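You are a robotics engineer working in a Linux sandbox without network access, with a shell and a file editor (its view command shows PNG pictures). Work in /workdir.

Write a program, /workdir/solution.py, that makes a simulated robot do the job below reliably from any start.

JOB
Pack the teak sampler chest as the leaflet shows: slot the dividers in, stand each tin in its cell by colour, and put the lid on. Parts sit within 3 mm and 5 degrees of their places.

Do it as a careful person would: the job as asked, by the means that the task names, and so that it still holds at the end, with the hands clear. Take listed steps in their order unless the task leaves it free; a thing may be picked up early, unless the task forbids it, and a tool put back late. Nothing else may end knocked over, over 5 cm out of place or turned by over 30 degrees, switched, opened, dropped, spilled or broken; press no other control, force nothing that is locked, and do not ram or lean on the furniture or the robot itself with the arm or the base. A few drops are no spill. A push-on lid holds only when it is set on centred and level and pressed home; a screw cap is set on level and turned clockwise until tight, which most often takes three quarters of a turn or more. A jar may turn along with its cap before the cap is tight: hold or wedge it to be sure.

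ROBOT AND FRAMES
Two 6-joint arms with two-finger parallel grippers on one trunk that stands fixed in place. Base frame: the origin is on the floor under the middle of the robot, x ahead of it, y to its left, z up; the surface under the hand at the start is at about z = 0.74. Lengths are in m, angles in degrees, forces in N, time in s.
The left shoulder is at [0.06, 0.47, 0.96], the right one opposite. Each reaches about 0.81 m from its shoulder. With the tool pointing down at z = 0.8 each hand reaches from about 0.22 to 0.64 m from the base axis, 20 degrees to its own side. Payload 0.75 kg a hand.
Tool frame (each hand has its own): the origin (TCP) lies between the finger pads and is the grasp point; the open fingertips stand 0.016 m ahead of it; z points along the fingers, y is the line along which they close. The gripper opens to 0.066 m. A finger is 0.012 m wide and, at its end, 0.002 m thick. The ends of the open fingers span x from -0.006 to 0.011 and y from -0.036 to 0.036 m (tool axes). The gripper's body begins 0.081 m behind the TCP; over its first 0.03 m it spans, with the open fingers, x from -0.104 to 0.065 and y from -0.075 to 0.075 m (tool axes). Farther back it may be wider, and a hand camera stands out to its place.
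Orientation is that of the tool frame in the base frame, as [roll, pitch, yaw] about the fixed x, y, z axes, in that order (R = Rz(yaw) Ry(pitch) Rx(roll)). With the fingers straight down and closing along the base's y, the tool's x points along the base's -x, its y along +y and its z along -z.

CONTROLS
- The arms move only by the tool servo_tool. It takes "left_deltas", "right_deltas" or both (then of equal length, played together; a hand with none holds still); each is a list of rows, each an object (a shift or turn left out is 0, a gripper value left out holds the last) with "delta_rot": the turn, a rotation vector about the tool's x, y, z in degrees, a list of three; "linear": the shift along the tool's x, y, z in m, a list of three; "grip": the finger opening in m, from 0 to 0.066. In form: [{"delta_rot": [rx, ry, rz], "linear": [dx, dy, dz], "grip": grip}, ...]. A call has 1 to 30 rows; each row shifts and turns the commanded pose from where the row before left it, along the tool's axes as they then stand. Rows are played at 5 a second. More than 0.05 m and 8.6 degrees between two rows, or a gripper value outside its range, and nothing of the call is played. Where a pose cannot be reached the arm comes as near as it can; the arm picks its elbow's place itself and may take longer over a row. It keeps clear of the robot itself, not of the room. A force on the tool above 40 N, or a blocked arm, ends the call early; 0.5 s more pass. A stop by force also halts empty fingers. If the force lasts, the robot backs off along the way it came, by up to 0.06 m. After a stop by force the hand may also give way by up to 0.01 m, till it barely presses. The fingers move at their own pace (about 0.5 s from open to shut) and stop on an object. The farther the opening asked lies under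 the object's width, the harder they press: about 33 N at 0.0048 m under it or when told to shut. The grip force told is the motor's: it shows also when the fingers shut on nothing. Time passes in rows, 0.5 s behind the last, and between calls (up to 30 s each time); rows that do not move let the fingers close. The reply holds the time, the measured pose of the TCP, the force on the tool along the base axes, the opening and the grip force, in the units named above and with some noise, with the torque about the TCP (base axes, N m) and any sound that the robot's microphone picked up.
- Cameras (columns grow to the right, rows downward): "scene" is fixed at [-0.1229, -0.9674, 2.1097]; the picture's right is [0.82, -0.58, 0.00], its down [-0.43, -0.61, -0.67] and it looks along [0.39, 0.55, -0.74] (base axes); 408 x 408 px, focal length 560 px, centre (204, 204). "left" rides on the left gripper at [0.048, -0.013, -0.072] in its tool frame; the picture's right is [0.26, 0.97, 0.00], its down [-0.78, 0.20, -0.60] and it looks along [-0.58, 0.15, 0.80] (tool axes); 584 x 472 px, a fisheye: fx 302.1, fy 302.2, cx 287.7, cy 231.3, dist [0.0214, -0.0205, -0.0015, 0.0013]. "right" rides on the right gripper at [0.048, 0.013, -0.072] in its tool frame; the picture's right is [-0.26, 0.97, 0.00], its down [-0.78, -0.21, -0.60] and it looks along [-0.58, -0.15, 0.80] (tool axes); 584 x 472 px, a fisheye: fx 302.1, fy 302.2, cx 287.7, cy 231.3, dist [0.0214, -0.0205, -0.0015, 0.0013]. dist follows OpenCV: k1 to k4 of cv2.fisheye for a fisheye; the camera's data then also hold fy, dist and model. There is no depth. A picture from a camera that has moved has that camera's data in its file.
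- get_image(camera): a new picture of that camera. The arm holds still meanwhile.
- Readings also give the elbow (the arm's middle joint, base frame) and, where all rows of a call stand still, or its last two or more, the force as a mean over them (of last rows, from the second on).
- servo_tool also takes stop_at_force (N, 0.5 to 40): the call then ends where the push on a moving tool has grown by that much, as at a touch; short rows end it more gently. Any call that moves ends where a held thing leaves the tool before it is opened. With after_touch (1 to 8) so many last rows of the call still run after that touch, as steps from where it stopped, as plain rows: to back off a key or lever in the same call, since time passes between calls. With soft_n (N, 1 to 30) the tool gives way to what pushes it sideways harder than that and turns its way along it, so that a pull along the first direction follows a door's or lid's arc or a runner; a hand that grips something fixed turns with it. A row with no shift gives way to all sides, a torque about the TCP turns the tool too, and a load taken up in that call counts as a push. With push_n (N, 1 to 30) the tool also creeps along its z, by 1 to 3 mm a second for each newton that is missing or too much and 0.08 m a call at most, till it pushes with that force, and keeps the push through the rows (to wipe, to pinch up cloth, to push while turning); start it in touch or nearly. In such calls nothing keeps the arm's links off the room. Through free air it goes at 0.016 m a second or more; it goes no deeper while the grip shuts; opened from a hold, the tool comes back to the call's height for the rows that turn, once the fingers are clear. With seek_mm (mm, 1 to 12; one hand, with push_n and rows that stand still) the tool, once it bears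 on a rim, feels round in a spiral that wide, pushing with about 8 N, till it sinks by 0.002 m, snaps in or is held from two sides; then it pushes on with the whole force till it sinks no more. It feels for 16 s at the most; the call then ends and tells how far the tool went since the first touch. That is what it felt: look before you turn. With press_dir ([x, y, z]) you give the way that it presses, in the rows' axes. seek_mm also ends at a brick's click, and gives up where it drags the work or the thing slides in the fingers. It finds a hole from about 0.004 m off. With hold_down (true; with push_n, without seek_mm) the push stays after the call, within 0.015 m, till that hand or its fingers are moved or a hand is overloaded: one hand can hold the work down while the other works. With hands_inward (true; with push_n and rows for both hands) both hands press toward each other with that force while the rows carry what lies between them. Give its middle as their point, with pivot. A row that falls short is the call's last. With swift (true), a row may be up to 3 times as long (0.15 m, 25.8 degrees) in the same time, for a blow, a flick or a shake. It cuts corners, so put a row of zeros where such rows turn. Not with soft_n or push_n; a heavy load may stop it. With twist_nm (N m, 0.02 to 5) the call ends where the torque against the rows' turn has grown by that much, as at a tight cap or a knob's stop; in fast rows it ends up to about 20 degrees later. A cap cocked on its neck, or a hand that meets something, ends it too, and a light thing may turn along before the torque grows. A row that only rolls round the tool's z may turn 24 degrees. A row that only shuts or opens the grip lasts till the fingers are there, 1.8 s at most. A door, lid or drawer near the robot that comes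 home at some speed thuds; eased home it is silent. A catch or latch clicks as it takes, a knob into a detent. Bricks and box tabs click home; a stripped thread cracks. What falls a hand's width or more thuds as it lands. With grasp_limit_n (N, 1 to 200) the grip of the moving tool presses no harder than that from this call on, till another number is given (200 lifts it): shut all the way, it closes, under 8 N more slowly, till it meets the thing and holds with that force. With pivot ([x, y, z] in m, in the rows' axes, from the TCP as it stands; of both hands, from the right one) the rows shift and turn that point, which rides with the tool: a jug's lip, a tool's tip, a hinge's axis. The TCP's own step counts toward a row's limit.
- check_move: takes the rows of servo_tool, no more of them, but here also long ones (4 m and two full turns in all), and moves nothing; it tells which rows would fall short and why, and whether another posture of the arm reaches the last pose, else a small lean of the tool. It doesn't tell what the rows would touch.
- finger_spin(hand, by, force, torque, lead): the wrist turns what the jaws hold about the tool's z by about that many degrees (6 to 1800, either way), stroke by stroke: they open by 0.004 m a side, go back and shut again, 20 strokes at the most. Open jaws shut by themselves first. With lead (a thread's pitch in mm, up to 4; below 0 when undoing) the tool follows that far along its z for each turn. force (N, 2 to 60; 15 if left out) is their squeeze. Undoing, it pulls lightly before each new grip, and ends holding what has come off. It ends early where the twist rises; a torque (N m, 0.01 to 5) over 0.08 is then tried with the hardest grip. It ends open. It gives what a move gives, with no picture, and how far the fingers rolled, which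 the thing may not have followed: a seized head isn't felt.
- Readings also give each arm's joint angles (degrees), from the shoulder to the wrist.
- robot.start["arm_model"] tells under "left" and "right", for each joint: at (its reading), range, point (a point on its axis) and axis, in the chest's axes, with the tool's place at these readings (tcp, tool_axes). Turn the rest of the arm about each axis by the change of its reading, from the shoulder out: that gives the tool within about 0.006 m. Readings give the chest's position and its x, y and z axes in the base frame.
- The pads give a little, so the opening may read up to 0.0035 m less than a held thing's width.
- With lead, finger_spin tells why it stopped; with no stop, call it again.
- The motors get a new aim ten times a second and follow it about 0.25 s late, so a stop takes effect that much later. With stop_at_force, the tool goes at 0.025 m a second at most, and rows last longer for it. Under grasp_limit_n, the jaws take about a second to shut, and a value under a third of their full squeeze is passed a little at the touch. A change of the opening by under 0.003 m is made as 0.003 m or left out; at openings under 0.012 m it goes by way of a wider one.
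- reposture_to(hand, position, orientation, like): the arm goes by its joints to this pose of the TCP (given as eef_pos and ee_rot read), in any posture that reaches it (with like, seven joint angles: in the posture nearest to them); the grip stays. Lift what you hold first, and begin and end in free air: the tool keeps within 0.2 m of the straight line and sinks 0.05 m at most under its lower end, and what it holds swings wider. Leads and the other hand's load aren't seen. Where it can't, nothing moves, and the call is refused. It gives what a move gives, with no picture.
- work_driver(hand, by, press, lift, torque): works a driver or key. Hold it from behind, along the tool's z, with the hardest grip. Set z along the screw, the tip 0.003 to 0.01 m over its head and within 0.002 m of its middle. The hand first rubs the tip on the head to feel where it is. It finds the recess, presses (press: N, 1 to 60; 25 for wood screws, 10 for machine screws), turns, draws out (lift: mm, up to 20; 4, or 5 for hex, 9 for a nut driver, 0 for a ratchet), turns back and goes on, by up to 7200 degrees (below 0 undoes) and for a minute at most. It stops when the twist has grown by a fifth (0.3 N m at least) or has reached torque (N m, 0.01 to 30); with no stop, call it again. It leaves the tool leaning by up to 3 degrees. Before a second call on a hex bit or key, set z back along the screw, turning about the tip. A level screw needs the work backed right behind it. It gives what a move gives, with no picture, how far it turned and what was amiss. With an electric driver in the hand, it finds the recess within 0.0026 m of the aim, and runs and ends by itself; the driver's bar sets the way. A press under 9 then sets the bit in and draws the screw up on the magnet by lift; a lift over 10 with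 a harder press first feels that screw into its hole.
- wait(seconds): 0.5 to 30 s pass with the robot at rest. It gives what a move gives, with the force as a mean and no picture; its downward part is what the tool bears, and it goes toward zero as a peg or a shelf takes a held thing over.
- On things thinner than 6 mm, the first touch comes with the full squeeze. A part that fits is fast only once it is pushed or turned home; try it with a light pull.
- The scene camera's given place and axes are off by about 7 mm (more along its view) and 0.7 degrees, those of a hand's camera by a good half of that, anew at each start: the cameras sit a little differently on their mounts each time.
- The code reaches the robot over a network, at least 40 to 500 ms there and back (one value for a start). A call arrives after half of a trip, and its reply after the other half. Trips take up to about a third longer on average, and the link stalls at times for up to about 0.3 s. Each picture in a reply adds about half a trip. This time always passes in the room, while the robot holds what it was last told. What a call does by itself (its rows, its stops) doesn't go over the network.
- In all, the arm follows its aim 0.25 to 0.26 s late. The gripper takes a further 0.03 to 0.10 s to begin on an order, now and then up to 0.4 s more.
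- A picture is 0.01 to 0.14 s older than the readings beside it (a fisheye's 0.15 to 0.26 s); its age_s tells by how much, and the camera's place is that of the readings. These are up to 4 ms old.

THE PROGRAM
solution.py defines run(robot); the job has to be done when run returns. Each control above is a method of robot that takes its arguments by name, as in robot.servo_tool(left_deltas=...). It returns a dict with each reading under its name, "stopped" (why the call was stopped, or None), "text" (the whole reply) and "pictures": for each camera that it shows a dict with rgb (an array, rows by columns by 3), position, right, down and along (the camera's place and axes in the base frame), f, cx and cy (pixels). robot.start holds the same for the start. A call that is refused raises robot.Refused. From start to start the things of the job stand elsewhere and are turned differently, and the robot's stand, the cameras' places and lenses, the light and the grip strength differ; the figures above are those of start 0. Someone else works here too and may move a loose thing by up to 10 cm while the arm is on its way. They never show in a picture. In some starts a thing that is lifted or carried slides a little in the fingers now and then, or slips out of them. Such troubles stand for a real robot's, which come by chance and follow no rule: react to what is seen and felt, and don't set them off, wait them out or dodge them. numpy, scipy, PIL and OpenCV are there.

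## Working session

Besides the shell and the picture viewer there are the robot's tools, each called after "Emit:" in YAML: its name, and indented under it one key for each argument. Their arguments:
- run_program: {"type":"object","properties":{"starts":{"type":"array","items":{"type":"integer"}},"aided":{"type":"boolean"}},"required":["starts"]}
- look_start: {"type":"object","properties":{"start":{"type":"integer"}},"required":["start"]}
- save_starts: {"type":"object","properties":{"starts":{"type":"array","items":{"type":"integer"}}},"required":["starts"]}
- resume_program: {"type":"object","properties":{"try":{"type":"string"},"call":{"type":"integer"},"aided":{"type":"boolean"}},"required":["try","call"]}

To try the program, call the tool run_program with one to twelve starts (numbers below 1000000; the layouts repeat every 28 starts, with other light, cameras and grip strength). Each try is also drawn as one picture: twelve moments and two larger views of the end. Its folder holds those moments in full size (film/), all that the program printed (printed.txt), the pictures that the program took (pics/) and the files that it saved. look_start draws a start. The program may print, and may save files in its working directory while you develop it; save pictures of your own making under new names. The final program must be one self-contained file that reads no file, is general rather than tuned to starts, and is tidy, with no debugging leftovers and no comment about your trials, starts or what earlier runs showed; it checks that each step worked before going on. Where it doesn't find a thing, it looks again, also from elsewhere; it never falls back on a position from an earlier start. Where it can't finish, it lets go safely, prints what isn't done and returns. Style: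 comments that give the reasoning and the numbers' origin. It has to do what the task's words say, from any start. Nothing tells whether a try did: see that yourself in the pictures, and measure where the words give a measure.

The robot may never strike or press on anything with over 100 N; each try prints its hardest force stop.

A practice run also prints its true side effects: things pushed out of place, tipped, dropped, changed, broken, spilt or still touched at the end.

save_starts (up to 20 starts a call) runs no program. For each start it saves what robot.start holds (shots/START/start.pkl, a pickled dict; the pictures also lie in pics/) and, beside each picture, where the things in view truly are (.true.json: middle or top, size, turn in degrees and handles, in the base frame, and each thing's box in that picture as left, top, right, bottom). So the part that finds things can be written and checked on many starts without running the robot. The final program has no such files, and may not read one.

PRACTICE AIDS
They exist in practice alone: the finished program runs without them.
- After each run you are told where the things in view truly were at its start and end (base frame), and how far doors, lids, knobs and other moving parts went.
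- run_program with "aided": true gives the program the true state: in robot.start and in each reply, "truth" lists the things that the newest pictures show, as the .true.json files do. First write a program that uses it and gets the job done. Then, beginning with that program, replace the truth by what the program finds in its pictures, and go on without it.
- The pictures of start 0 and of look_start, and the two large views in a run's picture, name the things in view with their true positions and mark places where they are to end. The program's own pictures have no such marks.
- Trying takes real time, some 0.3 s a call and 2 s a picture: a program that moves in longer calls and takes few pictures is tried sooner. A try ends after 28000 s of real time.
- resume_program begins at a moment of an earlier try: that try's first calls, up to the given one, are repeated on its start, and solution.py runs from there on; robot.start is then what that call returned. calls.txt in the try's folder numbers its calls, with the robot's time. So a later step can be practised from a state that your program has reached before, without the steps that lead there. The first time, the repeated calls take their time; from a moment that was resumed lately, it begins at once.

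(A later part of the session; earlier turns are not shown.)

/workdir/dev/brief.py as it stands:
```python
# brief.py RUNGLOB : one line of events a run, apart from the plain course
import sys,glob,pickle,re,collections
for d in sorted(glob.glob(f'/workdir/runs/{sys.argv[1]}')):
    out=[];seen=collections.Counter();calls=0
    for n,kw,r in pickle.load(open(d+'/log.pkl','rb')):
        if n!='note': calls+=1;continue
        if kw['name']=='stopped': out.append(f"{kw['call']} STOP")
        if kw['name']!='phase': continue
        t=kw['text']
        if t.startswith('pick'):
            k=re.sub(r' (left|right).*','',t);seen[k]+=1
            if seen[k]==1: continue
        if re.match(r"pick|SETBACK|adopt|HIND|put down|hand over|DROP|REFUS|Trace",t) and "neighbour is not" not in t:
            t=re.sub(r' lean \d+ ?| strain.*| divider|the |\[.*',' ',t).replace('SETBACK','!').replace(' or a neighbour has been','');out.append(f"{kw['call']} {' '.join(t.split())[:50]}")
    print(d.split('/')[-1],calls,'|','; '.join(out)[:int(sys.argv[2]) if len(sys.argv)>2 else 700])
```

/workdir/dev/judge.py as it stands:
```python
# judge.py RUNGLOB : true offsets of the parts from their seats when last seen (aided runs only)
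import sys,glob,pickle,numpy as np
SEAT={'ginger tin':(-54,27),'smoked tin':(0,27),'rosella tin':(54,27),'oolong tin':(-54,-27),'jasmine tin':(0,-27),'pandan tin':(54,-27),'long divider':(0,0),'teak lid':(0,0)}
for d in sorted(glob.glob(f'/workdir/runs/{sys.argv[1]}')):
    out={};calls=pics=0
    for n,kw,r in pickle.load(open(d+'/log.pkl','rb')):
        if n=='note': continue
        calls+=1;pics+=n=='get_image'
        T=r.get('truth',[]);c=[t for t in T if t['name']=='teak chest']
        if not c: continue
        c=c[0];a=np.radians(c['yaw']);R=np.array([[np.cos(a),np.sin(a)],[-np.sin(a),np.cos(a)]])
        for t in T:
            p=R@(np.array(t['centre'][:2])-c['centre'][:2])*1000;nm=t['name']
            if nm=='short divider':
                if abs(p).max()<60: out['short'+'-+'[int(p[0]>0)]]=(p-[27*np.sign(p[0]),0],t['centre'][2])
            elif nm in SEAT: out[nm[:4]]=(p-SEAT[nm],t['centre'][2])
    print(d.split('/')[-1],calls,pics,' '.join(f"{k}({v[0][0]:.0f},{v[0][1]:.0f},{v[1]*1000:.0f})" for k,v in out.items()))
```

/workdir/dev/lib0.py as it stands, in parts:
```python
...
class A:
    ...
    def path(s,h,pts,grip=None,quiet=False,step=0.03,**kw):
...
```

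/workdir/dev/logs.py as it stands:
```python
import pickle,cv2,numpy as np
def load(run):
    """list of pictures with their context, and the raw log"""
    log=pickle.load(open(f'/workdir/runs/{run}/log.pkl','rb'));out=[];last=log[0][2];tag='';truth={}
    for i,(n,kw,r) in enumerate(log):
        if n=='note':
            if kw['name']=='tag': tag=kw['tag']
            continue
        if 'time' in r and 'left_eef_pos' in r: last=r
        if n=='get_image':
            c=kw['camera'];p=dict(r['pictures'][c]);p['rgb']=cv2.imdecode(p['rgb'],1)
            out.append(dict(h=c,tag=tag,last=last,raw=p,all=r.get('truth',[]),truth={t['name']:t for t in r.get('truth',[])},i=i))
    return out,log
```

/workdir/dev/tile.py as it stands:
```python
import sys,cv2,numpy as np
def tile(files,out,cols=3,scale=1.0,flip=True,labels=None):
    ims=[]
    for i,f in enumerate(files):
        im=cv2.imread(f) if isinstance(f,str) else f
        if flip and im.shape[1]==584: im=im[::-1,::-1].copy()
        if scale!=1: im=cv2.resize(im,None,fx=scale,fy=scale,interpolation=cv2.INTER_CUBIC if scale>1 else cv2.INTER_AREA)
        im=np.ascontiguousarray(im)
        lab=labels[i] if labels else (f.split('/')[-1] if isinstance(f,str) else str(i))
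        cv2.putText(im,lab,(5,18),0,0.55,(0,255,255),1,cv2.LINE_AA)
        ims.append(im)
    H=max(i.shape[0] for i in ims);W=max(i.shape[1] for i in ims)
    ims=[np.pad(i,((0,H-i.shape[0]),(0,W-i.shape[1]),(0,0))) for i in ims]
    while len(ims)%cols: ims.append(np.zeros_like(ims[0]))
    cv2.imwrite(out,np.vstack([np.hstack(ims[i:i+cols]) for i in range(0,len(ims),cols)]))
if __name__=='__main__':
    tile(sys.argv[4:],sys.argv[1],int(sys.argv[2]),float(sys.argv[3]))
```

Emit:
run_program:
  starts: [71,72,73,74,75,76,77,78,79,80,81,82]
  aided: true

```text
start 71: the program ran to its end; ended at 918 s after 724 calls; force stops 0; side effects: none; picture: runs/025_start71/film.png
truly, at the start (base frame, m): teak chest middle [0.541, 0.084, 0.764], turned -109.0 degrees; long divider middle [0.582, 0.294, 0.76], turned -1.0 degrees; short divider middle [0.582, 0.334, 0.76], turned -1.0 degrees; short divider middle [0.581, 0.254, 0.76], turned -1.0 degrees; ginger tin middle [0.596, -0.217, 0.773], turned -57.0 degrees; smoked tin middle [0.515, -0.294, 0.773], turned -91.0 degrees; rosella tin middle [0.597, -0.139, 0.773], turned -74.0 degrees; oolong tin middle [0.516, -0.216, 0.773], turned -108.0 degrees; jasmine tin middle [0.595, -0.295, 0.773], turned -40.0 degrees; pandan tin middle [0.517, -0.138, 0.773], turned -125.0 degrees; teak lid middle [0.583, 0.435, 0.775], turned -1.0 degrees; woodwork tray middle [0.583, 0.369, 0.747], turned -91.0 degrees
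truly, at the end (base frame, m): teak chest middle [0.328, -0.001, 0.764], turned -89.0 degrees; teak lid middle [0.329, 0.0, 0.811], turned -89.0 degrees; tin tray middle [0.556, -0.217, 0.746], turned -91.0 degrees; woodwork tray middle [0.583, 0.369, 0.747], turned -91.0 degrees; green t-shirt middle [0.517, 0.652, 0.777], its own corners (two of the hem, then the upper outer ends) [[0.507, 0.569, 0.742], [0.489, 0.659, 0.742], [0.618, 0.669, 0.741], [0.442, 0.595, 0.741]], the middle of its top edge [0.586, 0.74, 0.747], 17% lying open
The chest is packed and closed; the tins were measured within 1.2 mm of their places.

start 72: the program ran to its end; ended at 627 s after 421 calls; force stops 0; side effects: none; picture: runs/025_start72/film.png
truly, at the start (base frame, m): teak chest middle [0.578, -0.055, 0.764], turned -74.0 degrees; long divider middle [0.54, 0.156, 0.76], turned -7.0 degrees; short divider middle [0.545, 0.196, 0.76], turned -7.0 degrees; short divider middle [0.535, 0.116, 0.76], turned -7.0 degrees; ginger tin middle [0.594, -0.318, 0.773], turned -49.0 degrees; smoked tin middle [0.523, -0.405, 0.773], turned -83.0 degrees; rosella tin middle [0.584, -0.241, 0.773], turned -66.0 degrees; oolong tin middle [0.514, -0.328, 0.773], turned -100.0 degrees; jasmine tin middle [0.603, -0.396, 0.773], turned -32.0 degrees; pandan tin middle [0.505, -0.251, 0.773], turned -117.0 degrees; teak lid middle [0.558, 0.296, 0.775], turned -7.0 degrees; woodwork tray middle [0.55, 0.23, 0.747], turned -97.0 degrees
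truly, at the end (base frame, m): teak chest middle [0.316, -0.006, 0.764], turned -90.0 degrees; teak lid middle [0.316, -0.007, 0.811], turned -90.0 degrees; green t-shirt middle [0.517, 0.503, 0.777], its own corners (two of the hem, then the upper outer ends) [[0.507, 0.419, 0.742], [0.489, 0.51, 0.742], [0.618, 0.519, 0.741], [0.442, 0.445, 0.741]], the middle of its top edge [0.586, 0.591, 0.747], 17% lying open; tin tray middle [0.554, -0.323, 0.746], turned -83.0 degrees; woodwork tray middle [0.55, 0.231, 0.747], turned -98.0 degrees
The chest is packed and closed; the tins were measured within 1.7 mm of their places.

start 73: the program ran to its end; ended at 555 s after 425 calls; force stops 0; side effects: none; picture: runs/025_start73/film.png
truly, at the start (base frame, m): teak chest middle [0.527, 0.034, 0.764], turned 163.0 degrees; long divider middle [0.567, 0.247, 0.76], turned 1.0 degrees; short divider middle [0.566, 0.287, 0.76], turned 1.0 degrees; short divider middle [0.568, 0.207, 0.76], turned 1.0 degrees; ginger tin middle [0.579, -0.23, 0.773], turned -45.0 degrees; smoked tin middle [0.516, -0.322, 0.773], turned -79.0 degrees; rosella tin middle [0.564, -0.154, 0.773], turned -62.0 degrees; oolong tin middle [0.501, -0.246, 0.773], turned -96.0 degrees; jasmine tin middle [0.594, -0.307, 0.773], turned -28.0 degrees; pandan tin middle [0.486, -0.169, 0.773], turned -113.0 degrees; teak lid middle [0.563, 0.388, 0.775], turned 1.0 degrees; woodwork tray middle [0.565, 0.322, 0.747], turned -89.0 degrees; tin tray middle [0.54, -0.238, 0.746], turned -79.0 degrees; chest leaflet middle [0.811, 0.064, 0.873], turned -93.0 degrees
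truly, at the end (base frame, m): teak chest middle [0.31, -0.017, 0.764], turned 90.0 degrees; teak lid middle [0.311, -0.018, 0.811], turned -90.0 degrees; tin tray middle [0.54, -0.238, 0.746], turned -79.0 degrees; woodwork tray middle [0.565, 0.321, 0.747], turned -89.0 degrees; green t-shirt middle [0.517, 0.603, 0.777], its own corners (two of the hem, then the upper outer ends) [[0.507, 0.519, 0.742], [0.489, 0.61, 0.742], [0.618, 0.619, 0.741], [0.442, 0.545, 0.741]], the middle of its top edge [0.586, 0.691, 0.747], 17% lying open
The chest is packed and closed; the tins were measured within 1.2 mm of their places.

start 74: the program ran to its end; ended at 590 s after 386 calls; force stops 0; side effects: none; picture: runs/025_start74/film.png
truly, at the start (base frame, m): teak chest middle [0.553, -0.046, 0.764], turned 24.0 degrees; long divider middle [0.573, 0.165, 0.76], turned 1.0 degrees; short divider middle [0.572, 0.205, 0.76], turned 1.0 degrees; short divider middle [0.573, 0.125, 0.76], turned 1.0 degrees; ginger tin middle [0.575, -0.312, 0.773], turned -50.0 degrees; smoked tin middle [0.503, -0.398, 0.773], turned -84.0 degrees; rosella tin middle [0.566, -0.235, 0.773], turned -67.0 degrees; oolong tin middle [0.495, -0.321, 0.773], turned -101.0 degrees; jasmine tin middle [0.583, -0.39, 0.773], turned -33.0 degrees; pandan tin middle [0.487, -0.243, 0.773], turned -118.0 degrees; teak lid middle [0.57, 0.306, 0.775], turned 1.0 degrees; tin tray middle [0.535, -0.317, 0.746], turned -84.0 degrees; woodwork tray middle [0.571, 0.24, 0.747], turned -89.0 degrees
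truly, at the end (base frame, m): teak chest middle [0.315, -0.005, 0.764], turned 91.0 degrees; teak lid middle [0.315, -0.006, 0.811], turned -88.0 degrees; tin tray middle [0.535, -0.317, 0.746], turned -84.0 degrees; green t-shirt middle [0.517, 0.503, 0.777], its own corners (two of the hem, then the upper outer ends) [[0.507, 0.419, 0.742], [0.489, 0.51, 0.742], [0.618, 0.519, 0.741], [0.442, 0.445, 0.741]], the middle of its top edge [0.586, 0.591, 0.747], 17% lying open; woodwork tray middle [0.571, 0.24, 0.747], turned -89.0 degrees
The chest is packed and closed; the tins were measured within 1.1 mm of their places.

start 75: the program ran to its end; ended at 643 s after 381 calls; force stops 0; side effects: none; picture: runs/025_start75/film.png
truly, at the start (base frame, m): teak chest middle [0.587, -0.032, 0.764], turned -84.0 degrees; long divider middle [0.577, 0.171, 0.76], turned 1.0 degrees; short divider middle [0.576, 0.211, 0.76], turned 1.0 degrees; short divider middle [0.578, 0.131, 0.76], turned 1.0 degrees; ginger tin middle [0.593, -0.277, 0.773], turned -47.0 degrees; smoked tin middle [0.527, -0.367, 0.773], turned -81.0 degrees; rosella tin middle [0.58, -0.2, 0.773], turned -64.0 degrees; oolong tin middle [0.514, -0.29, 0.773], turned -98.0 degrees; jasmine tin middle [0.606, -0.354, 0.773], turned -30.0 degrees; pandan tin middle [0.502, -0.213, 0.773], turned -115.0 degrees; teak lid middle [0.573, 0.312, 0.775], turned 1.0 degrees; tin tray middle [0.554, -0.283, 0.746], turned -81.0 degrees
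truly, at the end (base frame, m): teak chest middle [0.311, -0.006, 0.764], turned -90.0 degrees; teak lid middle [0.312, -0.007, 0.811], turned -90.0 degrees; tin tray middle [0.554, -0.283, 0.746], turned -81.0 degrees; green t-shirt middle [0.517, 0.552, 0.777], its own corners (two of the hem, then the upper outer ends) [[0.507, 0.469, 0.742], [0.489, 0.559, 0.742], [0.618, 0.569, 0.741], [0.442, 0.495, 0.741]], the middle of its top edge [0.586, 0.64, 0.747], 17% lying open; woodwork tray middle [0.575, 0.247, 0.747], turned -89.0 degrees
The chest is packed and closed; the tins were measured within 1.4 mm of their places.

start 76: the program ran to its end; ended at 646 s after 422 calls; force stops 0; side effects: none; picture: runs/025_start76/film.png
truly, at the start (base frame, m): teak chest middle [0.527, 0.079, 0.764], turned -176.0 degrees; long divider middle [0.553, 0.292, 0.76], turned 16.0 degrees; short divider middle [0.543, 0.33, 0.76], turned 16.0 degrees; short divider middle [0.564, 0.253, 0.76], turned 16.0 degrees; ginger tin middle [0.577, -0.213, 0.773], turned -64.0 degrees; smoked tin middle [0.488, -0.28, 0.773], turned -98.0 degrees; rosella tin middle [0.587, -0.136, 0.773], turned -81.0 degrees; oolong tin middle [0.498, -0.203, 0.773], turned -115.0 degrees; jasmine tin middle [0.567, -0.291, 0.773], turned -47.0 degrees; pandan tin middle [0.508, -0.126, 0.773], turned -132.0 degrees; teak lid middle [0.515, 0.428, 0.775], turned 16.0 degrees; woodwork tray middle [0.533, 0.364, 0.747], turned -74.0 degrees
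truly, at the end (base frame, m): teak chest middle [0.303, -0.01, 0.764], turned 90.0 degrees; teak lid middle [0.303, -0.011, 0.811], turned -90.0 degrees; woodwork tray middle [0.534, 0.362, 0.747], turned -74.0 degrees; tin tray middle [0.537, -0.208, 0.746], turned -98.0 degrees; green t-shirt middle [0.517, 0.652, 0.777], its own corners (two of the hem, then the upper outer ends) [[0.507, 0.569, 0.742], [0.489, 0.659, 0.742], [0.618, 0.669, 0.741], [0.442, 0.595, 0.741]], the middle of its top edge [0.586, 0.74, 0.747], 17% lying open
The chest is packed and closed; the tins were measured within 1.3 mm of their places.

start 77: the program ran to its end; ended at 682 s after 417 calls; force stops 0; side effects: none; picture: runs/025_start77/film.png
truly, at the start (base frame, m): teak chest middle [0.549, 0.043, 0.764], turned 62.0 degrees; long divider middle [0.536, 0.255, 0.76], turned -9.0 degrees; short divider middle [0.542, 0.294, 0.76], turned -9.0 degrees; short divider middle [0.53, 0.215, 0.76], turned -9.0 degrees; ginger tin middle [0.586, -0.228, 0.773], turned -52.0 degrees; smoked tin middle [0.512, -0.311, 0.773], turned -86.0 degrees; rosella tin middle [0.581, -0.15, 0.773], turned -69.0 degrees; oolong tin middle [0.507, -0.233, 0.773], turned -103.0 degrees; jasmine tin middle [0.592, -0.306, 0.773], turned -35.0 degrees; pandan tin middle [0.501, -0.155, 0.773], turned -120.0 degrees; teak lid middle [0.557, 0.394, 0.775], turned -9.0 degrees; tin tray middle [0.547, -0.23, 0.746], turned -86.0 degrees; woodwork tray middle [0.548, 0.329, 0.747], turned -99.0 degrees
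truly, at the end (base frame, m): teak chest middle [0.307, 0.001, 0.764], turned 89.0 degrees; teak lid middle [0.308, 0.001, 0.811], turned -91.0 degrees; woodwork tray middle [0.548, 0.329, 0.747], turned -99.0 degrees; tin tray middle [0.547, -0.23, 0.746], turned -86.0 degrees; green t-shirt middle [0.517, 0.602, 0.777], its own corners (two of the hem, then the upper outer ends) [[0.507, 0.519, 0.742], [0.489, 0.609, 0.742], [0.618, 0.619, 0.741], [0.442, 0.545, 0.741]], the middle of its top edge [0.586, 0.69, 0.747], 17% lying open
The chest is packed and closed; the tins were measured within 1.3 mm of their places.

start 78: the program ran to its end; ended at 554 s after 415 calls; force stops 0; side effects: none; picture: runs/025_start78/film.png
truly, at the start (base frame, m): teak chest middle [0.517, 0.014, 0.764], turned 3.0 degrees; long divider middle [0.579, 0.224, 0.76], turned 7.0 degrees; short divider middle [0.574, 0.264, 0.76], turned 7.0 degrees; short divider middle [0.583, 0.184, 0.76], turned 7.0 degrees; ginger tin middle [0.58, -0.228, 0.773], turned -62.0 degrees; smoked tin middle [0.493, -0.297, 0.773], turned -96.0 degrees; rosella tin middle [0.588, -0.15, 0.773], turned -79.0 degrees; oolong tin middle [0.501, -0.22, 0.773], turned -113.0 degrees; jasmine tin middle [0.572, -0.306, 0.773], turned -45.0 degrees; pandan tin middle [0.509, -0.142, 0.773], turned -130.0 degrees; teak lid middle [0.562, 0.364, 0.775], turned 7.0 degrees; woodwork tray middle [0.57, 0.298, 0.747], turned -83.0 degrees
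truly, at the end (base frame, m): teak chest middle [0.318, 0.002, 0.764], turned -88.0 degrees; teak lid middle [0.318, 0.001, 0.811], turned -88.0 degrees; tin tray middle [0.54, -0.224, 0.746], turned -96.0 degrees; woodwork tray middle [0.57, 0.299, 0.747], turned -83.0 degrees; green t-shirt middle [0.517, 0.602, 0.777], its own corners (two of the hem, then the upper outer ends) [[0.507, 0.519, 0.742], [0.489, 0.609, 0.742], [0.618, 0.619, 0.741], [0.442, 0.545, 0.741]], the middle of its top edge [0.586, 0.69, 0.747], 17% lying open
The chest is packed and closed; the tins were measured within 1.4 mm of their places.

start 79: the program ran to its end; ended at 833 s after 491 calls; force stops 0; side effects: none; picture: runs/025_start79/film.png
truly, at the start (base frame, m): teak chest middle [0.573, 0.024, 0.764], turned -23.0 degrees; long divider middle [0.528, 0.236, 0.76], turned 1.0 degrees; short divider middle [0.527, 0.276, 0.76], turned 1.0 degrees; short divider middle [0.529, 0.196, 0.76], turned 1.0 degrees; ginger tin middle [0.589, -0.251, 0.773], turned -56.0 degrees; smoked tin middle [0.508, -0.328, 0.773], turned -90.0 degrees; rosella tin middle [0.589, -0.173, 0.773], turned -73.0 degrees; oolong tin middle [0.509, -0.25, 0.773], turned -107.0 degrees; jasmine tin middle [0.588, -0.329, 0.773], turned -39.0 degrees; pandan tin middle [0.509, -0.172, 0.773], turned -124.0 degrees; teak lid middle [0.526, 0.377, 0.775], turned 1.0 degrees
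truly, at the end (base frame, m): teak chest middle [0.306, -0.002, 0.764], turned -90.0 degrees; teak lid middle [0.306, -0.003, 0.811], turned -90.0 degrees; woodwork tray middle [0.527, 0.313, 0.747], turned -89.0 degrees; tin tray middle [0.549, -0.251, 0.746], turned -90.0 degrees; green t-shirt middle [0.517, 0.602, 0.777], its own corners (two of the hem, then the upper outer ends) [[0.507, 0.519, 0.742], [0.489, 0.609, 0.742], [0.618, 0.619, 0.741], [0.442, 0.545, 0.741]], the middle of its top edge [0.586, 0.69, 0.747], 17% lying open
The chest is packed and closed; the tins were measured within 1.4 mm of their places.

start 80: the program ran to its end; ended at 839 s after 718 calls; force stops 0; side effects: none; picture: runs/025_start80/film.png
truly, at the start (base frame, m): teak chest middle [0.582, 0.032, 0.764], turned -141.0 degrees; long divider middle [0.542, 0.231, 0.76], turned -1.0 degrees; short divider middle [0.542, 0.271, 0.76], turned -1.0 degrees; short divider middle [0.541, 0.191, 0.76], turned -1.0 degrees; ginger tin middle [0.6, -0.249, 0.773], turned -47.0 degrees; smoked tin middle [0.534, -0.339, 0.773], turned -81.0 degrees; rosella tin middle [0.587, -0.172, 0.773], turned -64.0 degrees; oolong tin middle [0.521, -0.262, 0.773], turned -98.0 degrees; jasmine tin middle [0.613, -0.326, 0.773], turned -30.0 degrees; pandan tin middle [0.508, -0.185, 0.773], turned -115.0 degrees; teak lid middle [0.543, 0.372, 0.775], turned -1.0 degrees; woodwork tray middle [0.543, 0.306, 0.747], turned -91.0 degrees; tin tray middle [0.56, -0.255, 0.746], turned -81.0 degrees
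truly, at the end (base frame, m): teak chest middle [0.308, 0.0, 0.764], turned -89.0 degrees; teak lid middle [0.308, 0.0, 0.811], turned -89.0 degrees; woodwork tray middle [0.542, 0.307, 0.747], turned -91.0 degrees; tin tray middle [0.56, -0.255, 0.746], turned -81.0 degrees; green t-shirt middle [0.517, 0.603, 0.777], its own corners (two of the hem, then the upper outer ends) [[0.507, 0.519, 0.742], [0.489, 0.61, 0.742], [0.618, 0.619, 0.741], [0.442, 0.545, 0.741]], the middle of its top edge [0.586, 0.691, 0.747], 17% lying open
The chest is packed and closed; the tins were measured within 1.9 mm of their places.

start 81: the program ran to its end; ended at 581 s after 449 calls; force stops 0; side effects: none; picture: runs/025_start81/film.png
truly, at the start (base frame, m): teak chest middle [0.554, 0.019, 0.764], turned 180.0 degrees; long divider middle [0.548, 0.245, 0.76], turned 17.0 degrees; short divider middle [0.536, 0.283, 0.76], turned 17.0 degrees; short divider middle [0.56, 0.207, 0.76], turned 17.0 degrees; ginger tin middle [0.584, -0.251, 0.773], turned -44.0 degrees; smoked tin middle [0.523, -0.344, 0.773], turned -78.0 degrees; rosella tin middle [0.568, -0.175, 0.773], turned -61.0 degrees; oolong tin middle [0.506, -0.268, 0.773], turned -95.0 degrees; jasmine tin middle [0.601, -0.328, 0.773], turned -27.0 degrees; pandan tin middle [0.49, -0.192, 0.773], turned -112.0 degrees; teak lid middle [0.507, 0.38, 0.775], turned 17.0 degrees; tin tray middle [0.545, -0.26, 0.746], turned -78.0 degrees; woodwork tray middle [0.526, 0.317, 0.747], turned -73.0 degrees
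truly, at the end (base frame, m): teak chest middle [0.314, 0.002, 0.764], turned 91.0 degrees; teak lid middle [0.315, 0.002, 0.811], turned -89.0 degrees; woodwork tray middle [0.525, 0.318, 0.747], turned -73.0 degrees; tin tray middle [0.545, -0.26, 0.746], turned -78.0 degrees; green t-shirt middle [0.517, 0.603, 0.777], its own corners (two of the hem, then the upper outer ends) [[0.507, 0.519, 0.742], [0.489, 0.61, 0.742], [0.618, 0.619, 0.741], [0.442, 0.545, 0.741]], the middle of its top edge [0.586, 0.691, 0.747], 17% lying open
The chest is packed and closed; the tins were measured within 1.7 mm of their places.

start 82: the program ran to its end; ended at 638 s after 491 calls; force stops 0; side effects: none; picture: runs/025_start82/film.png
truly, at the start (base frame, m): teak chest middle [0.532, 0.033, 0.764], turned -84.0 degrees; long divider middle [0.545, 0.226, 0.76], turned 1.0 degrees; short divider middle [0.544, 0.266, 0.76], turned 1.0 degrees; short divider middle [0.546, 0.186, 0.76], turned 1.0 degrees; ginger tin middle [0.607, -0.237, 0.773], turned -35.0 degrees; smoked tin middle [0.559, -0.338, 0.773], turned -69.0 degrees; rosella tin middle [0.579, -0.164, 0.773], turned -52.0 degrees; oolong tin middle [0.532, -0.265, 0.773], turned -86.0 degrees; jasmine tin middle [0.634, -0.31, 0.773], turned -18.0 degrees; pandan tin middle [0.505, -0.192, 0.773], turned -103.0 degrees; teak lid middle [0.541, 0.367, 0.775], turned 1.0 degrees; woodwork tray middle [0.543, 0.301, 0.747], turned -89.0 degrees; chest leaflet middle [0.812, 0.045, 0.873], turned -91.0 degrees
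truly, at the end (base frame, m): teak chest middle [0.317, -0.004, 0.764], turned -90.0 degrees; teak lid middle [0.317, -0.004, 0.811], turned -90.0 degrees; woodwork tray middle [0.543, 0.304, 0.747], turned -89.0 degrees; tin tray middle [0.569, -0.251, 0.746], turned -70.0 degrees; green t-shirt middle [0.517, 0.602, 0.777], its own corners (two of the hem, then the upper outer ends) [[0.507, 0.519, 0.742], [0.489, 0.609, 0.742], [0.618, 0.619, 0.741], [0.442, 0.545, 0.741]], the middle of its top edge [0.586, 0.69, 0.747], 17% lying open
The chest is packed and closed; the tins were measured within 1.2 mm of their places.
```

```bash
cd /workdir; python3 dev/judge.py '025*'; python3 dev/brief.py '025*' 900
```

```text
025_start71 725 271 long(-1,1,768) ging(-2,-0,781) smok(-1,0,781) rose(-1,1,781) oolo(-1,-0,781) jasm(-0,0,781) pand(-1,1,781) teak(-1,1,811) short-(-1,0,768) short+(-1,1,768)
025_start72 422 167 long(0,0,768) ging(1,1,781) smok(0,-1,781) rose(0,-1,781) oolo(0,-1,781) jasm(-0,1,781) pand(0,1,781) teak(1,-0,811) short-(-0,0,768) short+(0,-0,768)
025_start73 426 165 long(0,0,768) ging(1,0,781) smok(1,-1,781) rose(0,1,781) oolo(0,-0,781) jasm(0,-0,781) pand(1,-0,781) teak(-1,-1,811) short-(0,-0,768) short+(0,-1,768)
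025_start74 387 145 long(0,0,768) ging(0,-1,781) smok(0,-1,781) rose(0,0,781) oolo(1,1,781) jasm(1,-0,781) pand(1,1,781) teak(-1,0,811) short-(-0,-1,768) short+(-1,-0,768)
025_start75 382 147 long(0,0,768) ging(1,1,781) smok(1,-1,781) rose(0,1,781) oolo(0,1,781) jasm(1,1,781) pand(1,1,781) teak(1,1,811) short-(1,1,768) short+(0,-0,768)
025_start76 423 164 long(0,0,768) ging(0,-1,781) smok(-1,1,781) rose(1,-1,781) oolo(-1,-0,781) jasm(-1,-0,781) pand(0,-0,781) teak(-1,-0,811) short-(-1,1,768) short+(0,0,768)
025_start77 418 162 long(0,0,768) ging(-0,0,781) smok(2,0,781) rose(1,-1,781) oolo(0,0,781) jasm(0,0,781) pand(1,-1,781) teak(0,-1,811) short-(-0,1,768) short+(0,-1,768)
025_start78 416 154 long(1,-0,768) ging(-0,-1,781) smok(-0,-1,781) rose(-1,1,781) oolo(0,1,781) jasm(0,2,781) pand(1,0,781) teak(1,-0,811) short-(1,-0,768) short+(0,0,768)
025_start79 492 191 long(0,0,768) ging(0,-1,781) smok(0,0,781) rose(-1,1,781) oolo(1,-1,781) jasm(-0,1,781) pand(-1,1,781) teak(1,-0,811) short-(-0,0,768) short+(0,1,768)
025_start80 719 281 long(0,1,768) ging(-1,-0,781) smok(-1,0,781) rose(-2,2,781) oolo(-0,1,781) jasm(1,2,781) pand(1,1,781) teak(0,0,811) short-(-1,0,768) short+(0,1,768)
025_start81 450 174 long(0,0,768) ging(0,-0,781) smok(0,-1,781) rose(0,1,781) oolo(0,-2,781) jasm(1,-0,781) pand(1,0,781) teak(-0,-1,811) short-(-0,-1,768) short+(-0,-0,768)
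025_start82 492 190 long(0,0,768) ging(-0,-0,781) smok(1,-0,781) rose(1,-0,781) oolo(-1,1,781) jasm(-1,-1,781) pand(-1,-0,781) teak(0,0,811) short-(0,0,768) short+(-1,-0,768)
025_start71 725 | 10 pick chest left; 172 pick yellow tin right; 184 STOP; 185 ! yellow tin slipped out of fingers; 189 pick yellow tin right fallen; 201 hand over yellow tin; 265 STOP; 266 ! black tin slipped out of fingers; 270 pick black tin right; 279 STOP; 280 ! black tin slipped out of fingers; 284 pick black tin right; 313 pick black tin left; 377 pick black tin left; 439 pick yellow tin left; 526 pick white tin left; 616 pick green tin right; 640 pick green tin left
025_start72 422 | 
025_start73 426 | 81 pick first short left; 212 pick black tin right; 332 STOP; 333 ! green tin slipped out of fingers; 337 pick green tin right fallen; 350 hand over green tin
025_start74 387 | 11 pick chest right; 93 pick first short left
025_start75 382 | 71 pick first short left; 157 pick yellow tin right; 190 pick black tin right
025_start76 423 | 10 pick chest left; 35 pick long left; 172 pick yellow tin right; 337 pick white tin right
025_start77 418 | 10 pick chest left; 35 pick long left; 164 pick yellow tin right
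025_start78 416 | 161 pick yellow tin right; 220 pick black tin left; 308 pick white tin right
025_start79 492 | 208 pick black tin right; 273 pick red tin right; 398 pick green tin left; 417 pick green tin right
025_start80 719 | 80 pick first short left; 167 pick yellow tin right; 202 pick black tin right; 317 ! white tin does not show in hand; 321 ! white tin does not show in hand; 324 ! white tin does not show in hand; 324 put down white tin; 336 pick white tin right; 409 ! white tin does not go in; 455 ! white tin does not go in; 479 pick white tin right; 554 pick green tin left; 586 pick red tin right; 648 pick lid left; 683 ! lid has caught on lip
025_start81 450 | 356 STOP; 357 ! green tin slipped out of fingers; 367 pick green tin right fallen; 377 hand over green tin
025_start82 492 | 74 pick first short left; 207 pick black tin right; 277 pick red tin right; 375 pick blue tin left; 396 pick white tin left
```

```bash
cd /workdir; cat dev/leaf.py | head -40; ls out | head -80
```

```text
import pickle,numpy as np,cv2,json,sys,os
sys.path.insert(0,'dev')
from tile import tile
def load(s): return pickle.load(open(f'/workdir/shots/{s}/start.pkl','rb'))
ims=[];SS=sorted(int(s) for s in os.listdir('shots'))
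for s in SS:
    p=load(s)['pictures']['scene']
    c=[x for x in json.load(open(f'shots/{s}/pics/000_scene.true.json'))['things'] if x['name']=='teak chest']
    y=c[0]['centre'][1]+0.02 if c else 0
    T,Y=np.meshgrid(np.arange(0.31,-0.02,-0.002),np.arange(y+0.26,y-0.26,-0.002),indexing='ij')
    P=np.stack([0.705+T*0.42,Y,0.74+T*0.9],-1)-p['position']
    z=P@p['along'];u=p['cx']+p['f']*(P@p['right'])/z;v=p['cy']+p['f']*(P@p['down'])/z
    ims.append(cv2.remap(p['rgb'],u.astype('f4'),v.astype('f4'),cv2.INTER_CUBIC)[...,::-1].copy())
tile(ims,'out/t.png',6,1,labels=[str(s) for s in SS])
__pycache__
cal2.pkl
chest1.pkl
colours.pkl
final_try.py
lag.pkl
mounts.pkl
sheet0.png
sheet12.png
sheet24.png
src_012
src_014
src_017
src_019
src_022
src_024
t.png
tincol.pkl
w1.txt
w2.txt
z1.png
z2.png
```

```bash
cd /workdir; ls runs | head -20; ls runs/001*/pics | head -40; ls runs/002*/pics | head -30
```

```text
009_start2
010_start0
010_start2
011_start0
011_start2
012_start0
012_start2
012_start5
012_start9
013_start0
013_start9
014_start0
014_start7
015_start1
015_start10
015_start11
015_start12
015_start14
015_start15
015_start2ls: cannot access 'runs/001*/pics': No such file or directory
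ls: cannot access 'runs/002*/pics': No such file or directory
```

```bash
cd /workdir; ls; ls runs | wc -l; du -sh runs; df -h . | tail -1; cat > dev/leafview.py <<'EOF'
# find hand pictures that show the leaflet from near, and flatten it
import sys;sys.path.insert(0,'/workdir/dev')
from lib import *
best=[]
for d in sorted(glob.glob('/workdir/runs/025_*'))[:12]:
    for n,kw,r in pickle.load(open(d+'/log.pkl','rb')):
        if n=='get_image':
            t=[t for t in r.get('truth',[]) if 'leaflet' in t['name']]
            if t:
                p=r['pictures'][kw['camera']];c=np.array(t[0]['centre'])-p['position'];cs=c@p['along']/np.linalg.norm(c)
                best.append((np.linalg.norm(c)/max(cs,.05)**2,d,p,t[0]))
best.sort(key=lambda e:e[0]);print(len(best),[(round(b[0],2),b[1][-7:]) for b in best[:8]],best[0][3])
ims=[cv2.imdecode(b[2]['rgb'],1)[::-1,::-1,::-1].copy() for b in best[:4]]
tile(ims,'/workdir/out/t.png',2,1,flip=False)
EOF
python3 dev/leafview.py
```

```text
__pycache__
dev
out
pics
runs
shots
solution.py
src
start0
80
11G	runs
/dev/vda        252G   12G   70G  15% /
1290 [(np.float64(0.34), 'start79'), (np.float64(0.4), 'start79'), (np.float64(0.41), 'start81'), (np.float64(0.42), 'start76'), (np.float64(0.43), 'start76'), (np.float64(0.45), 'start75'), (np.float64(0.47), 'start81'), (np.float64(0.48), 'start79')] {'name': 'chest leaflet', 'centre': [0.801, 0.053, 0.873], 'size': [0.42, 0.193, 0.265], 'yaw': -88.0, 'tilt': 0, 'foot_top_z': [0.74, 1.005]}
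```

View /workdir/out/t.png

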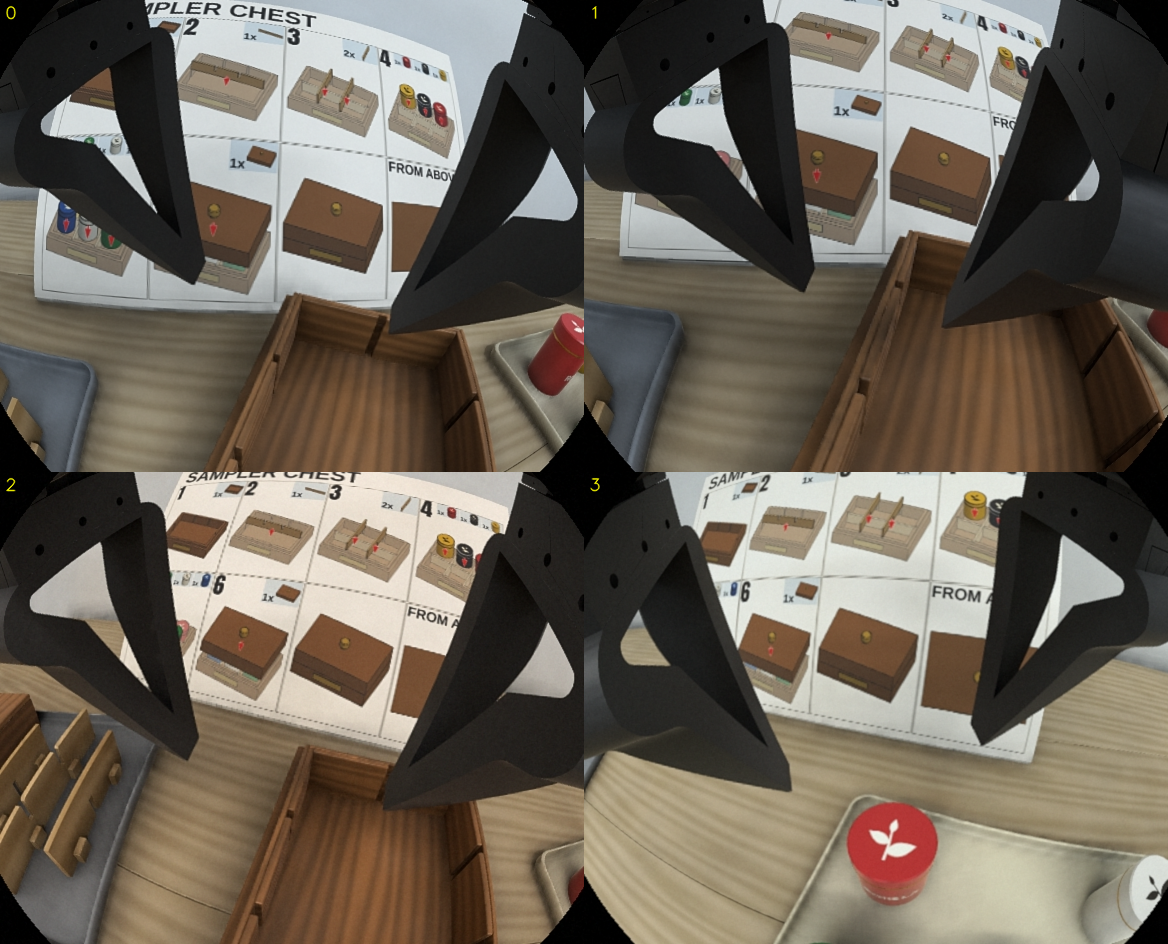

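```bash
cd /workdir; ls pics | head; ls shots | head -40; ls runs/025_start79/film
```

```text
0
1
10
100005
1003
11
116
12
13
14
145
15
16
17
18
19
2
20
200006
2007
21
22
23
24
25
26
27
29
3
300007
3011
4
400008
4019
5
500009
5023
58
6
60001
00_0s.png
01_39s.png
02_68s.png
03_103s.png
04_151s.png
05_196s.png
06_273s.png
07_339s.png
08_473s.png
09_650s.png
10_724s.png
11_833s.png
```

```bash
cd /workdir; python3 dev/story.py '025_start80' hw 285 720 | cut -c1-170; cat dev/tins_true.py
```

```text
== 025_start80
285   hover 3.8 entry [-1.5  -0.49] [-0.08  0.07 -0.44] miss [1.5  0.49]
287   hover 4.5 entry [-0.85 -0.84] [-0.18 -0.13 -0.07] miss [0.85 0.84]
289   dipped to 0.0: 0.4 [0.5 0.1 0.2]
294   final [] red[-1.2  1.1  0. ] blu[0.5 0.  0.2]
294 pick white tin right lean 0 
296   hover 29 [ 0.2  4.7 50.1 -0.3 -0.3 -0.2]
298   hover 29 [ 2.6  0.  -5.2  0.1 -0.3 -0.2]
300     wider white tin 0.41 0.74 [ 3.9  0.6 -1.9  0.4 -0.2 -1. ]
300   hover 0 [-1.3 -0.4  4.6 -0.2  0.   1.4]
302   hover 0 [ 0.5  0.5  0.4  0.2 -0.3 -0.5]
304   gripped 44.5 of 45.1 miss 0.9 0.6
306     wider white tin 0.55 0.59 [ 11.8   1.7  -0.3   1.6 -14.    0.4]
306 carry white tin
312   hover 5.4 entry [ 0.27 -1.3 ] [-0.17 -0.32  0.05] miss [0.27 1.3 ]
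314   dipped to 35.6: 32.1 [ 2.3  0.5 31.9]
317     see white tin (0.09, 102)
317 SETBACK the white tin does not show in the hand
319     see white tin (0.15, 112)
319 carry white tin
321     see white tin (0.16, 111)
321 SETBACK the white tin does not show in the hand
322     see white tin (0.17, 108)
322 carry white tin
324     see white tin (0.16, 110)
324 SETBACK the white tin does not show in the hand
324 put down white tin
332   final [] 
332 search white tin
334     spotted white tin [ 0.299 -0.259  0.747] True 0 0.92 31
336 pick white tin right lean 0 
338   hover 29 [ 1.5  0.1 53.2  0.1 -0.3  0.2]
340   hover 29 [ 1.   0.4  1.2  0.  -0.4 -0.3]
342   hover 0 [ 3.2  1.3  0.2 -0.  -0.2 -0.5]
344   hover 0 [ 4.2  0.3  4.4  0.1 -0.2 -0.4]
346   hover 0 [ 2.3  0.1  1.1 -0.1 -0.3 -0.1]
348   hover 0 [ 2.9  0.1  3.   0.  -0.1 -0.2]
351   gripped 43.7 of 44.9 miss 4.2 0.2
353 carry white tin
358   hover 2.9 entry [-1.31 -0.6 ] [-0.03 -0.53 -0.04] miss [1.31 0.6 ]
360   dipped to 35.6: 28.1 [ 2.3 -2.4 27.7]
363   hover 5.1 entry [-0.87  0.65] [ 0.17 -0.33  0.19] miss [0.87 0.65]
365   hover 5.1 entry [-0.45  1.01] [ 0.32 -0.39  0.17] miss [0.45 1.01]
367   hover 5.0 entry [-0.62  0.64] [0.11 0.08 0.19] miss [0.62 0.64]
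369   dipped to 0.0: 5.4 [-2.4  0.4  4.8]
372   hover 4.4 entry [0.27 1.15] [ 0.39 -0.43  0.13] miss [0.27 1.15]
374   hover 4.3 entry [0.45 0.92] [ 0.45 -0.62  0.17] miss [0.45 0.92]
376   hover 4.3 entry [-0.45 -0.38] [ 0.07 -0.27  0.13] miss [0.45 0.38]
378   dipped to 0.0: 5.0 [-1.3  0.6  4.3]
381   hover 3.9 entry [ 0.43 -0.63] [-0.19 -0.15 -0.13] miss [0.43 0.63]
383   dipped to 0.0: 3.4 [-0.7  0.7  3.2]
386   hover 2.9 entry [0.69 0.27] [ 0.08 -0.19 -0.13] miss [0.69 0.27]
388   dipped to 3.4: 3.4 [-1.3  0.7  3.1]
391   hover 4.4 entry [-0.41  0.71] [ 0.08 -0.27 -0.15] miss [0.41 0.71]
393   dipped to 3.4: 3.5 [-0.9  0.1  3.2]
396   hover 5.6 entry [1.01 0.86] [ 0.23 -0.31 -0.11] miss [1.01 0.86]
398   dipped to 3.4: 3.4 [-0.9  1.1  3.1]
401   hover 3.6 entry [0.93 0.9 ] [ 0.26 -0.16 -0.14] miss [0.93 0.9 ]
403   dipped to 3.4: 3.0 [0.1 0.2 2.9]
406   hover 4.8 entry [0.64 0.31] [ 0.06 -0.35 -0.19] miss [0.64 0.31]
408   dipped to 3.4: 2.9 [-0.2  0.5  2.7]
409 SETBACK the white tin does not go in
411 carry white tin
416   hover 2.4 entry [-0.93 -0.59] [ 0.12 -0.41 -0.07] miss [0.93 0.59]
418   dipped to 35.6: 31.5 [ 1.2 -1.2 31.2]
421   hover 2.5 entry [-1.54 -0.96] [ 0.01  0.14 -0.09] miss [1.54 0.96]
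423   hover 3.6 entry [-0.3  -0.05] [ 0.24 -0.07 -0.05] miss [0.3  0.05]
425   dipped to 0.0: 2.7 [-0.9  0.6  2.3]
428   hover 4.8 entry [ 0.2 -2.2] [ 0.08 -0.44  0.02] miss [0.2 2.2]
430   hover 4.8 entry [ 0.43 -0.39] [ 0.33 -0.51 -0.  ] miss [0.43 0.39]
432   dipped to 2.7: 2.6 [0.1 0.7 2.2]
435   hover 7.0 entry [-0.9  -0.84] [ 0.3  -0.24 -0.1 ] miss [0.9  0.84]
437   dipped to 2.7: 2.5 [ 1.2 -1.   2.3]
440   hover 3.1 entry [ 0.86 -1.79] [ 0.24 -0.25 -0.02] miss [0.86 1.79]
442   dipped to 2.7: 2.1 [2.1 1.  1.8]
445   hover 3.7 entry [1.49 1.83] [ 0.25 -0.26 -0.13] miss [1.49 1.83]
447   hover 4.5 entry [-0.44 -0.44] [-0.01  0.09  0.13] miss [0.44 0.44]
449   dipped to 2.7: 2.1 [ 0.6 -0.   2. ]
452   hover 4.3 entry [1.11 1.26] [ 0.56 -0.21  0.03] miss [1.11 1.26]
454   dipped to 2.7: 2.1 [-1.3  1.6  1.8]
455 SETBACK the white tin does not go in
457 carry white tin
462   hover 4.3 entry [-1.6  -0.09] [-0.09 -0.21  0.07] miss [1.6  0.09]
464   dipped to 35.6: 30.8 [ 1.5 -0.6 30.6]
467   hover 2.8 entry [0.16 0.46] [ 0.56 -0.2  -0.35] miss [0.16 0.46]
469   dipped to 0.0: 2.5 [-1.7  1.   1.9]
472   hover 4.0 entry [-0.37  0.61] [ 0.48 -0.3  -0.1 ] miss [0.37 0.61]
474   dipped to 0.0: 1.7 [-0.9 -0.5  1.2]
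479   final [] whi[ 0.7 -2.5  0.5]
479 pick white tin right lean 4 
481   hover 29 [ 7.7  0.2 49.9  0.2 -0.3  0.1]
483   hover 29 [ 0.3 -1.2  3.3 -0.1 -0.   0. ]
485   hover 0 [ 0.1 -0.1  0.4  0.   0.1 -0.5]
487   gripped 43.7 of 44.9 miss 0.4 0.6
490   hover 6.4 entry [1.24 0.53] [-0.18 -0.04 -0.06] miss [1.24 0.53]
492   hover 5.5 entry [0.98 0.24] [-0.16 -0.13 -0.02] miss [0.98 0.24]
494   hover 5.7 entry [0.89 0.06] [-0.18 -0.14  0.02] miss [0.89 0.06]
496   dipped to 0.0: 0.8 [-0.6  1.2  0.6]
499   hover 2.8 entry [-0.15  1.48] [0.09 0.11 0.11] miss [0.15 1.48]
501   hover 3.9 entry [-0.25  0.65] [0.1  0.15 0.15] miss [0.25 0.65]
503   dipped to 0.0: 0.7 [-1.1  0.8  0.5]
506   hover 3.9 entry [0.87 0.37] [ 0.35 -0.12 -0.09] miss [0.87 0.37]
508   hover 8.0 entry [1.23 0.87] [ 0.04 -0.01 -0.04] miss [1.23 0.87]
510   hover 6.8 entry [0.58 0.04] [ 0.07  0.07 -0.08] miss [0.58 0.04]
512   dipped to 0.0: 0.6 [-0.2  0.7  0.5]
517   final [] whi[1.  1.1 0.7]
517 pick green tin right lean 0 
519   hover 29 [ 0.5  0.1 47.8 -0.3 -0.4 -0.2]
521   hover 29 [-1.  -0.3 -0.3 -0.1 -0.4 -0. ]
523   hover 0 [-0.4  0.9 -3.   0.2  0.1 -0.2]
525   gripped 43.7 of 45.0 miss 1.8 0.3
527 carry green tin
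532   hover 3.6 entry [-0.15  1.47] [ 0.45 -0.36  0.1 ] miss [0.15 1.47]
534   dipped to 35.6: 30.6 [ 0.3 -1.4 30.5]
537   hover 3.8 entry [0.36 0.14] [-0.11 -0.11 -0.28] miss [0.36 0.14]
539   dipped to 0.0: 0.7 [-1.2  0.8  0.6]
542   hover 4.5 entry [ 0.78 -0.02] [ 0.03 -0.23 -0.12] miss [0.78 0.02]
544   dipped to 0.0: 0.5 [-0.6  1.6  0.3]
547   hover 4.8 entry [-0.56  0.51] [ 0.1  -0.16 -0.08] miss [0.56 0.51]
549   dipped to 0.0: 0.2 [-0.7 -0.4  0.1]
554   final [] gre[-1.3 -1.4 -0. ] whi[1. 1. 1.]
554 pick green tin left lean 0 
557   hover 29 [ 1.5  0.9 50.1 -0.1  0.1  0.1]
559   hover 29 [ 0.  -0.  -2.1 -0.4 -0.   0. ]
561   hover 0 [ 0.7 -0.5 -1.7  0.1  0.1 -0.3]
563   gripped 43.7 of 45.0 miss 1.2 0.3
566   hover 0.7 entry [-2.37 -0.37] [0.19 0.13 0.35] miss [2.37 0.37]
568   hover 0.6 entry [-0.34 -1.36] [-0.04  0.06 -0.31] miss [0.34 1.36]
570   hover 0.7 entry [ 1.07 -0.6 ] [ 0.06 -0.14  0.27] miss [1.07 0.6 ]
572   hover 0.8 entry [ 0.92 -0.05] [-0.07 -0.15 -0.08] miss [0.92 0.05]
574   dipped to 0.0: 0.5 [1.3 1.2 0.4]
577   hover 4.3 entry [0.01 1.32] [ 0.47  0.14 -0.  ] miss [0.01 1.32]
579   hover 4.9 entry [-0.01  0.29] [0.26 0.13 0.01] miss [0.01 0.29]
581   dipped to 0.0: 0.5 [0.8 0.1 0.4]
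586   final [] red[-1.7  0.8  0.2] gre[ 1.5  0.4 -0.1] whi[0.2 1.2 1.1]
586 pick red tin right lean 8 
589   hover 29 [10.4  0.7 48.4  0.1 -0.3 -0.4]
591   hover 29 [ 0.7  0.1  1.3 -0.2  0.2 -0.2]
593   hover 0 [ 0.4  1.4 -0.  -0.   0.2  0.2]
595   gripped 44.5 of 45.0 miss 1.5 0.3
598   hover 6.2 entry [ 0.11 -0.05] [-0.11  0.93  0.01] miss [0.11 0.05]
600   dipped to 0.0: 0.8 [-0.1  0.1  0.4]
605   final [] red[-1.4  1.1  0.2] whi[0.8 1.2 1.1]
605 pick lid left lean 0 
610   hover 31 [-3.6 -1.6 51.9 -0.1  0.1 -0.9]
612   hover 31 [-3.  -0.4 -1.4 -0.1  0.5 -0.4]
614   hover 31 [-2.1  0.   0.3 -0.   0.1 -0.1]
616   hover 0 [-2.7 -0.2 -1.8  0.  -0.1  0.1]
619   hover 0 [ 2.1  0.8  2.4 -0.2  0.7  0. ]
621   hover 0 [-0.8 -0.1 -0.9  0.1 -0.2  0. ]
623   gripped 21.3 of 22.2 miss 0.9 0.2
625 carry lid
628   hover 48 [-4.5  8.  -2.1  2.8  1.6  0.2]
631   hover 48 [ 1.5  0.  -1.6  0.2 -0.1 -0.1]
631   hover 18 [ 0.   1.4 28.3  0.2 -0.1 -0.1]
634   hover 18 [ 0.7  0.6 -1.8  0.2 -0.1  0. ]
640   down 1.0 [-1.4 -1.5  0.3]
644   pressed 1.7 [-1.6 -2.   0.7]
648   final [] red[-1.4  1.1  0.2] lid[ 0.3 -1.3  2.3] whi[0.8 1.1 1.1]
648 pick lid left lean 0 
652   hover 31 [ 2.1 -0.7 52.  -0.3 -0.1 -0.5]
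654   hover 31 [-1.2 -0.1  1.  -0.3 -0.1  0.4]
656   hover 0 [-1.8 -0.3 -0.4 -0.  -0.2 -0.2]
658   hover 0 [-0.7 -0.3 -0.   0.1  0.   0.3]
660   gripped 21.3 of 22.2 miss 0.8 0.3
668 carry lid
671   hover 48 [-8.1  5.9 -2.6  3.1  1.6  0.1]
674   hover 48 [-1.6 -0.6 -1.7  0.2 -0.2 -0.1]
674   hover 18 [-3.2  0.7 28.2  0.2 -0.2 -0.1]
677   hover 18 [-1.4  0.1 -2.1 -0.1 -0.3  0.3]
683     wider lid 0.49 0.61 [ 6.   1.6  3.5 -0.6 -0.2  0.5]
683   down 5.0 [5.3 0.6 3.8]
683 SETBACK the lid has caught on the lip
692 carry lid
695   hover 48 [-7.1  6.4 -0.9  2.8  1.5  0. ]
698   hover 48 [-0.6  0.8 -1.1  0.  -0.1  0.1]
698   hover 18 [-2.3  2.3 28.8  0.  -0.1  0.1]
701   hover 18 [ 0.2 -0.9 -2.3 -0.5  0.1  0.2]
707   down 1.7 [-0.3 -1.9  0.9]
711   pressed 1.3 [-0.9 -1.7  0.8]
715     see lid (0.39, 80)
715   final [] red[-1.4  1.3  0.1] lid[-0.4 -1.4  2. ] whi[0.9 1.4 1.4]
# tins_true.py RUN from to : true offsets of the tins in the chest at each picture, printed when they change
import sys,pickle,numpy as np
SEAT={'ginger tin':(-54,27),'smoked tin':(0,27),'rosella tin':(54,27),'oolong tin':(-54,-27),'jasmine tin':(0,-27),'pandan tin':(54,-27)}
R=[x for x in pickle.load(open(f'/workdir/runs/{sys.argv[1]}/log.pkl','rb')) if x[0]!='note'];last={}
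for c in range(int(sys.argv[2]),min(len(R),int(sys.argv[3]))):
    n,kw,r=R[c];T=r.get('truth',[]);ch=[t for t in T if t['name']=='teak chest']
    if n!='get_image' or not ch: continue
    ch=ch[0];a=np.radians(ch['yaw']);M=np.array([[np.cos(a),np.sin(a)],[-np.sin(a),np.cos(a)]]);out=[]
    for t in T:
        if t['name'] in SEAT:
            p=np.r_[M@(np.array(t['centre'][:2])-ch['centre'][:2])*1000-SEAT[t['name']],t['centre'][2]*1000-781]
            if abs(p).max()<40 and abs(p-last.get(t['name'],99)).max()>1.1: out.append(f"{t['name'][:4]}{p.round()}");last[t['name']]=p
    if out: print(c,ch['centre'][:2],ch['yaw'],*out)
```

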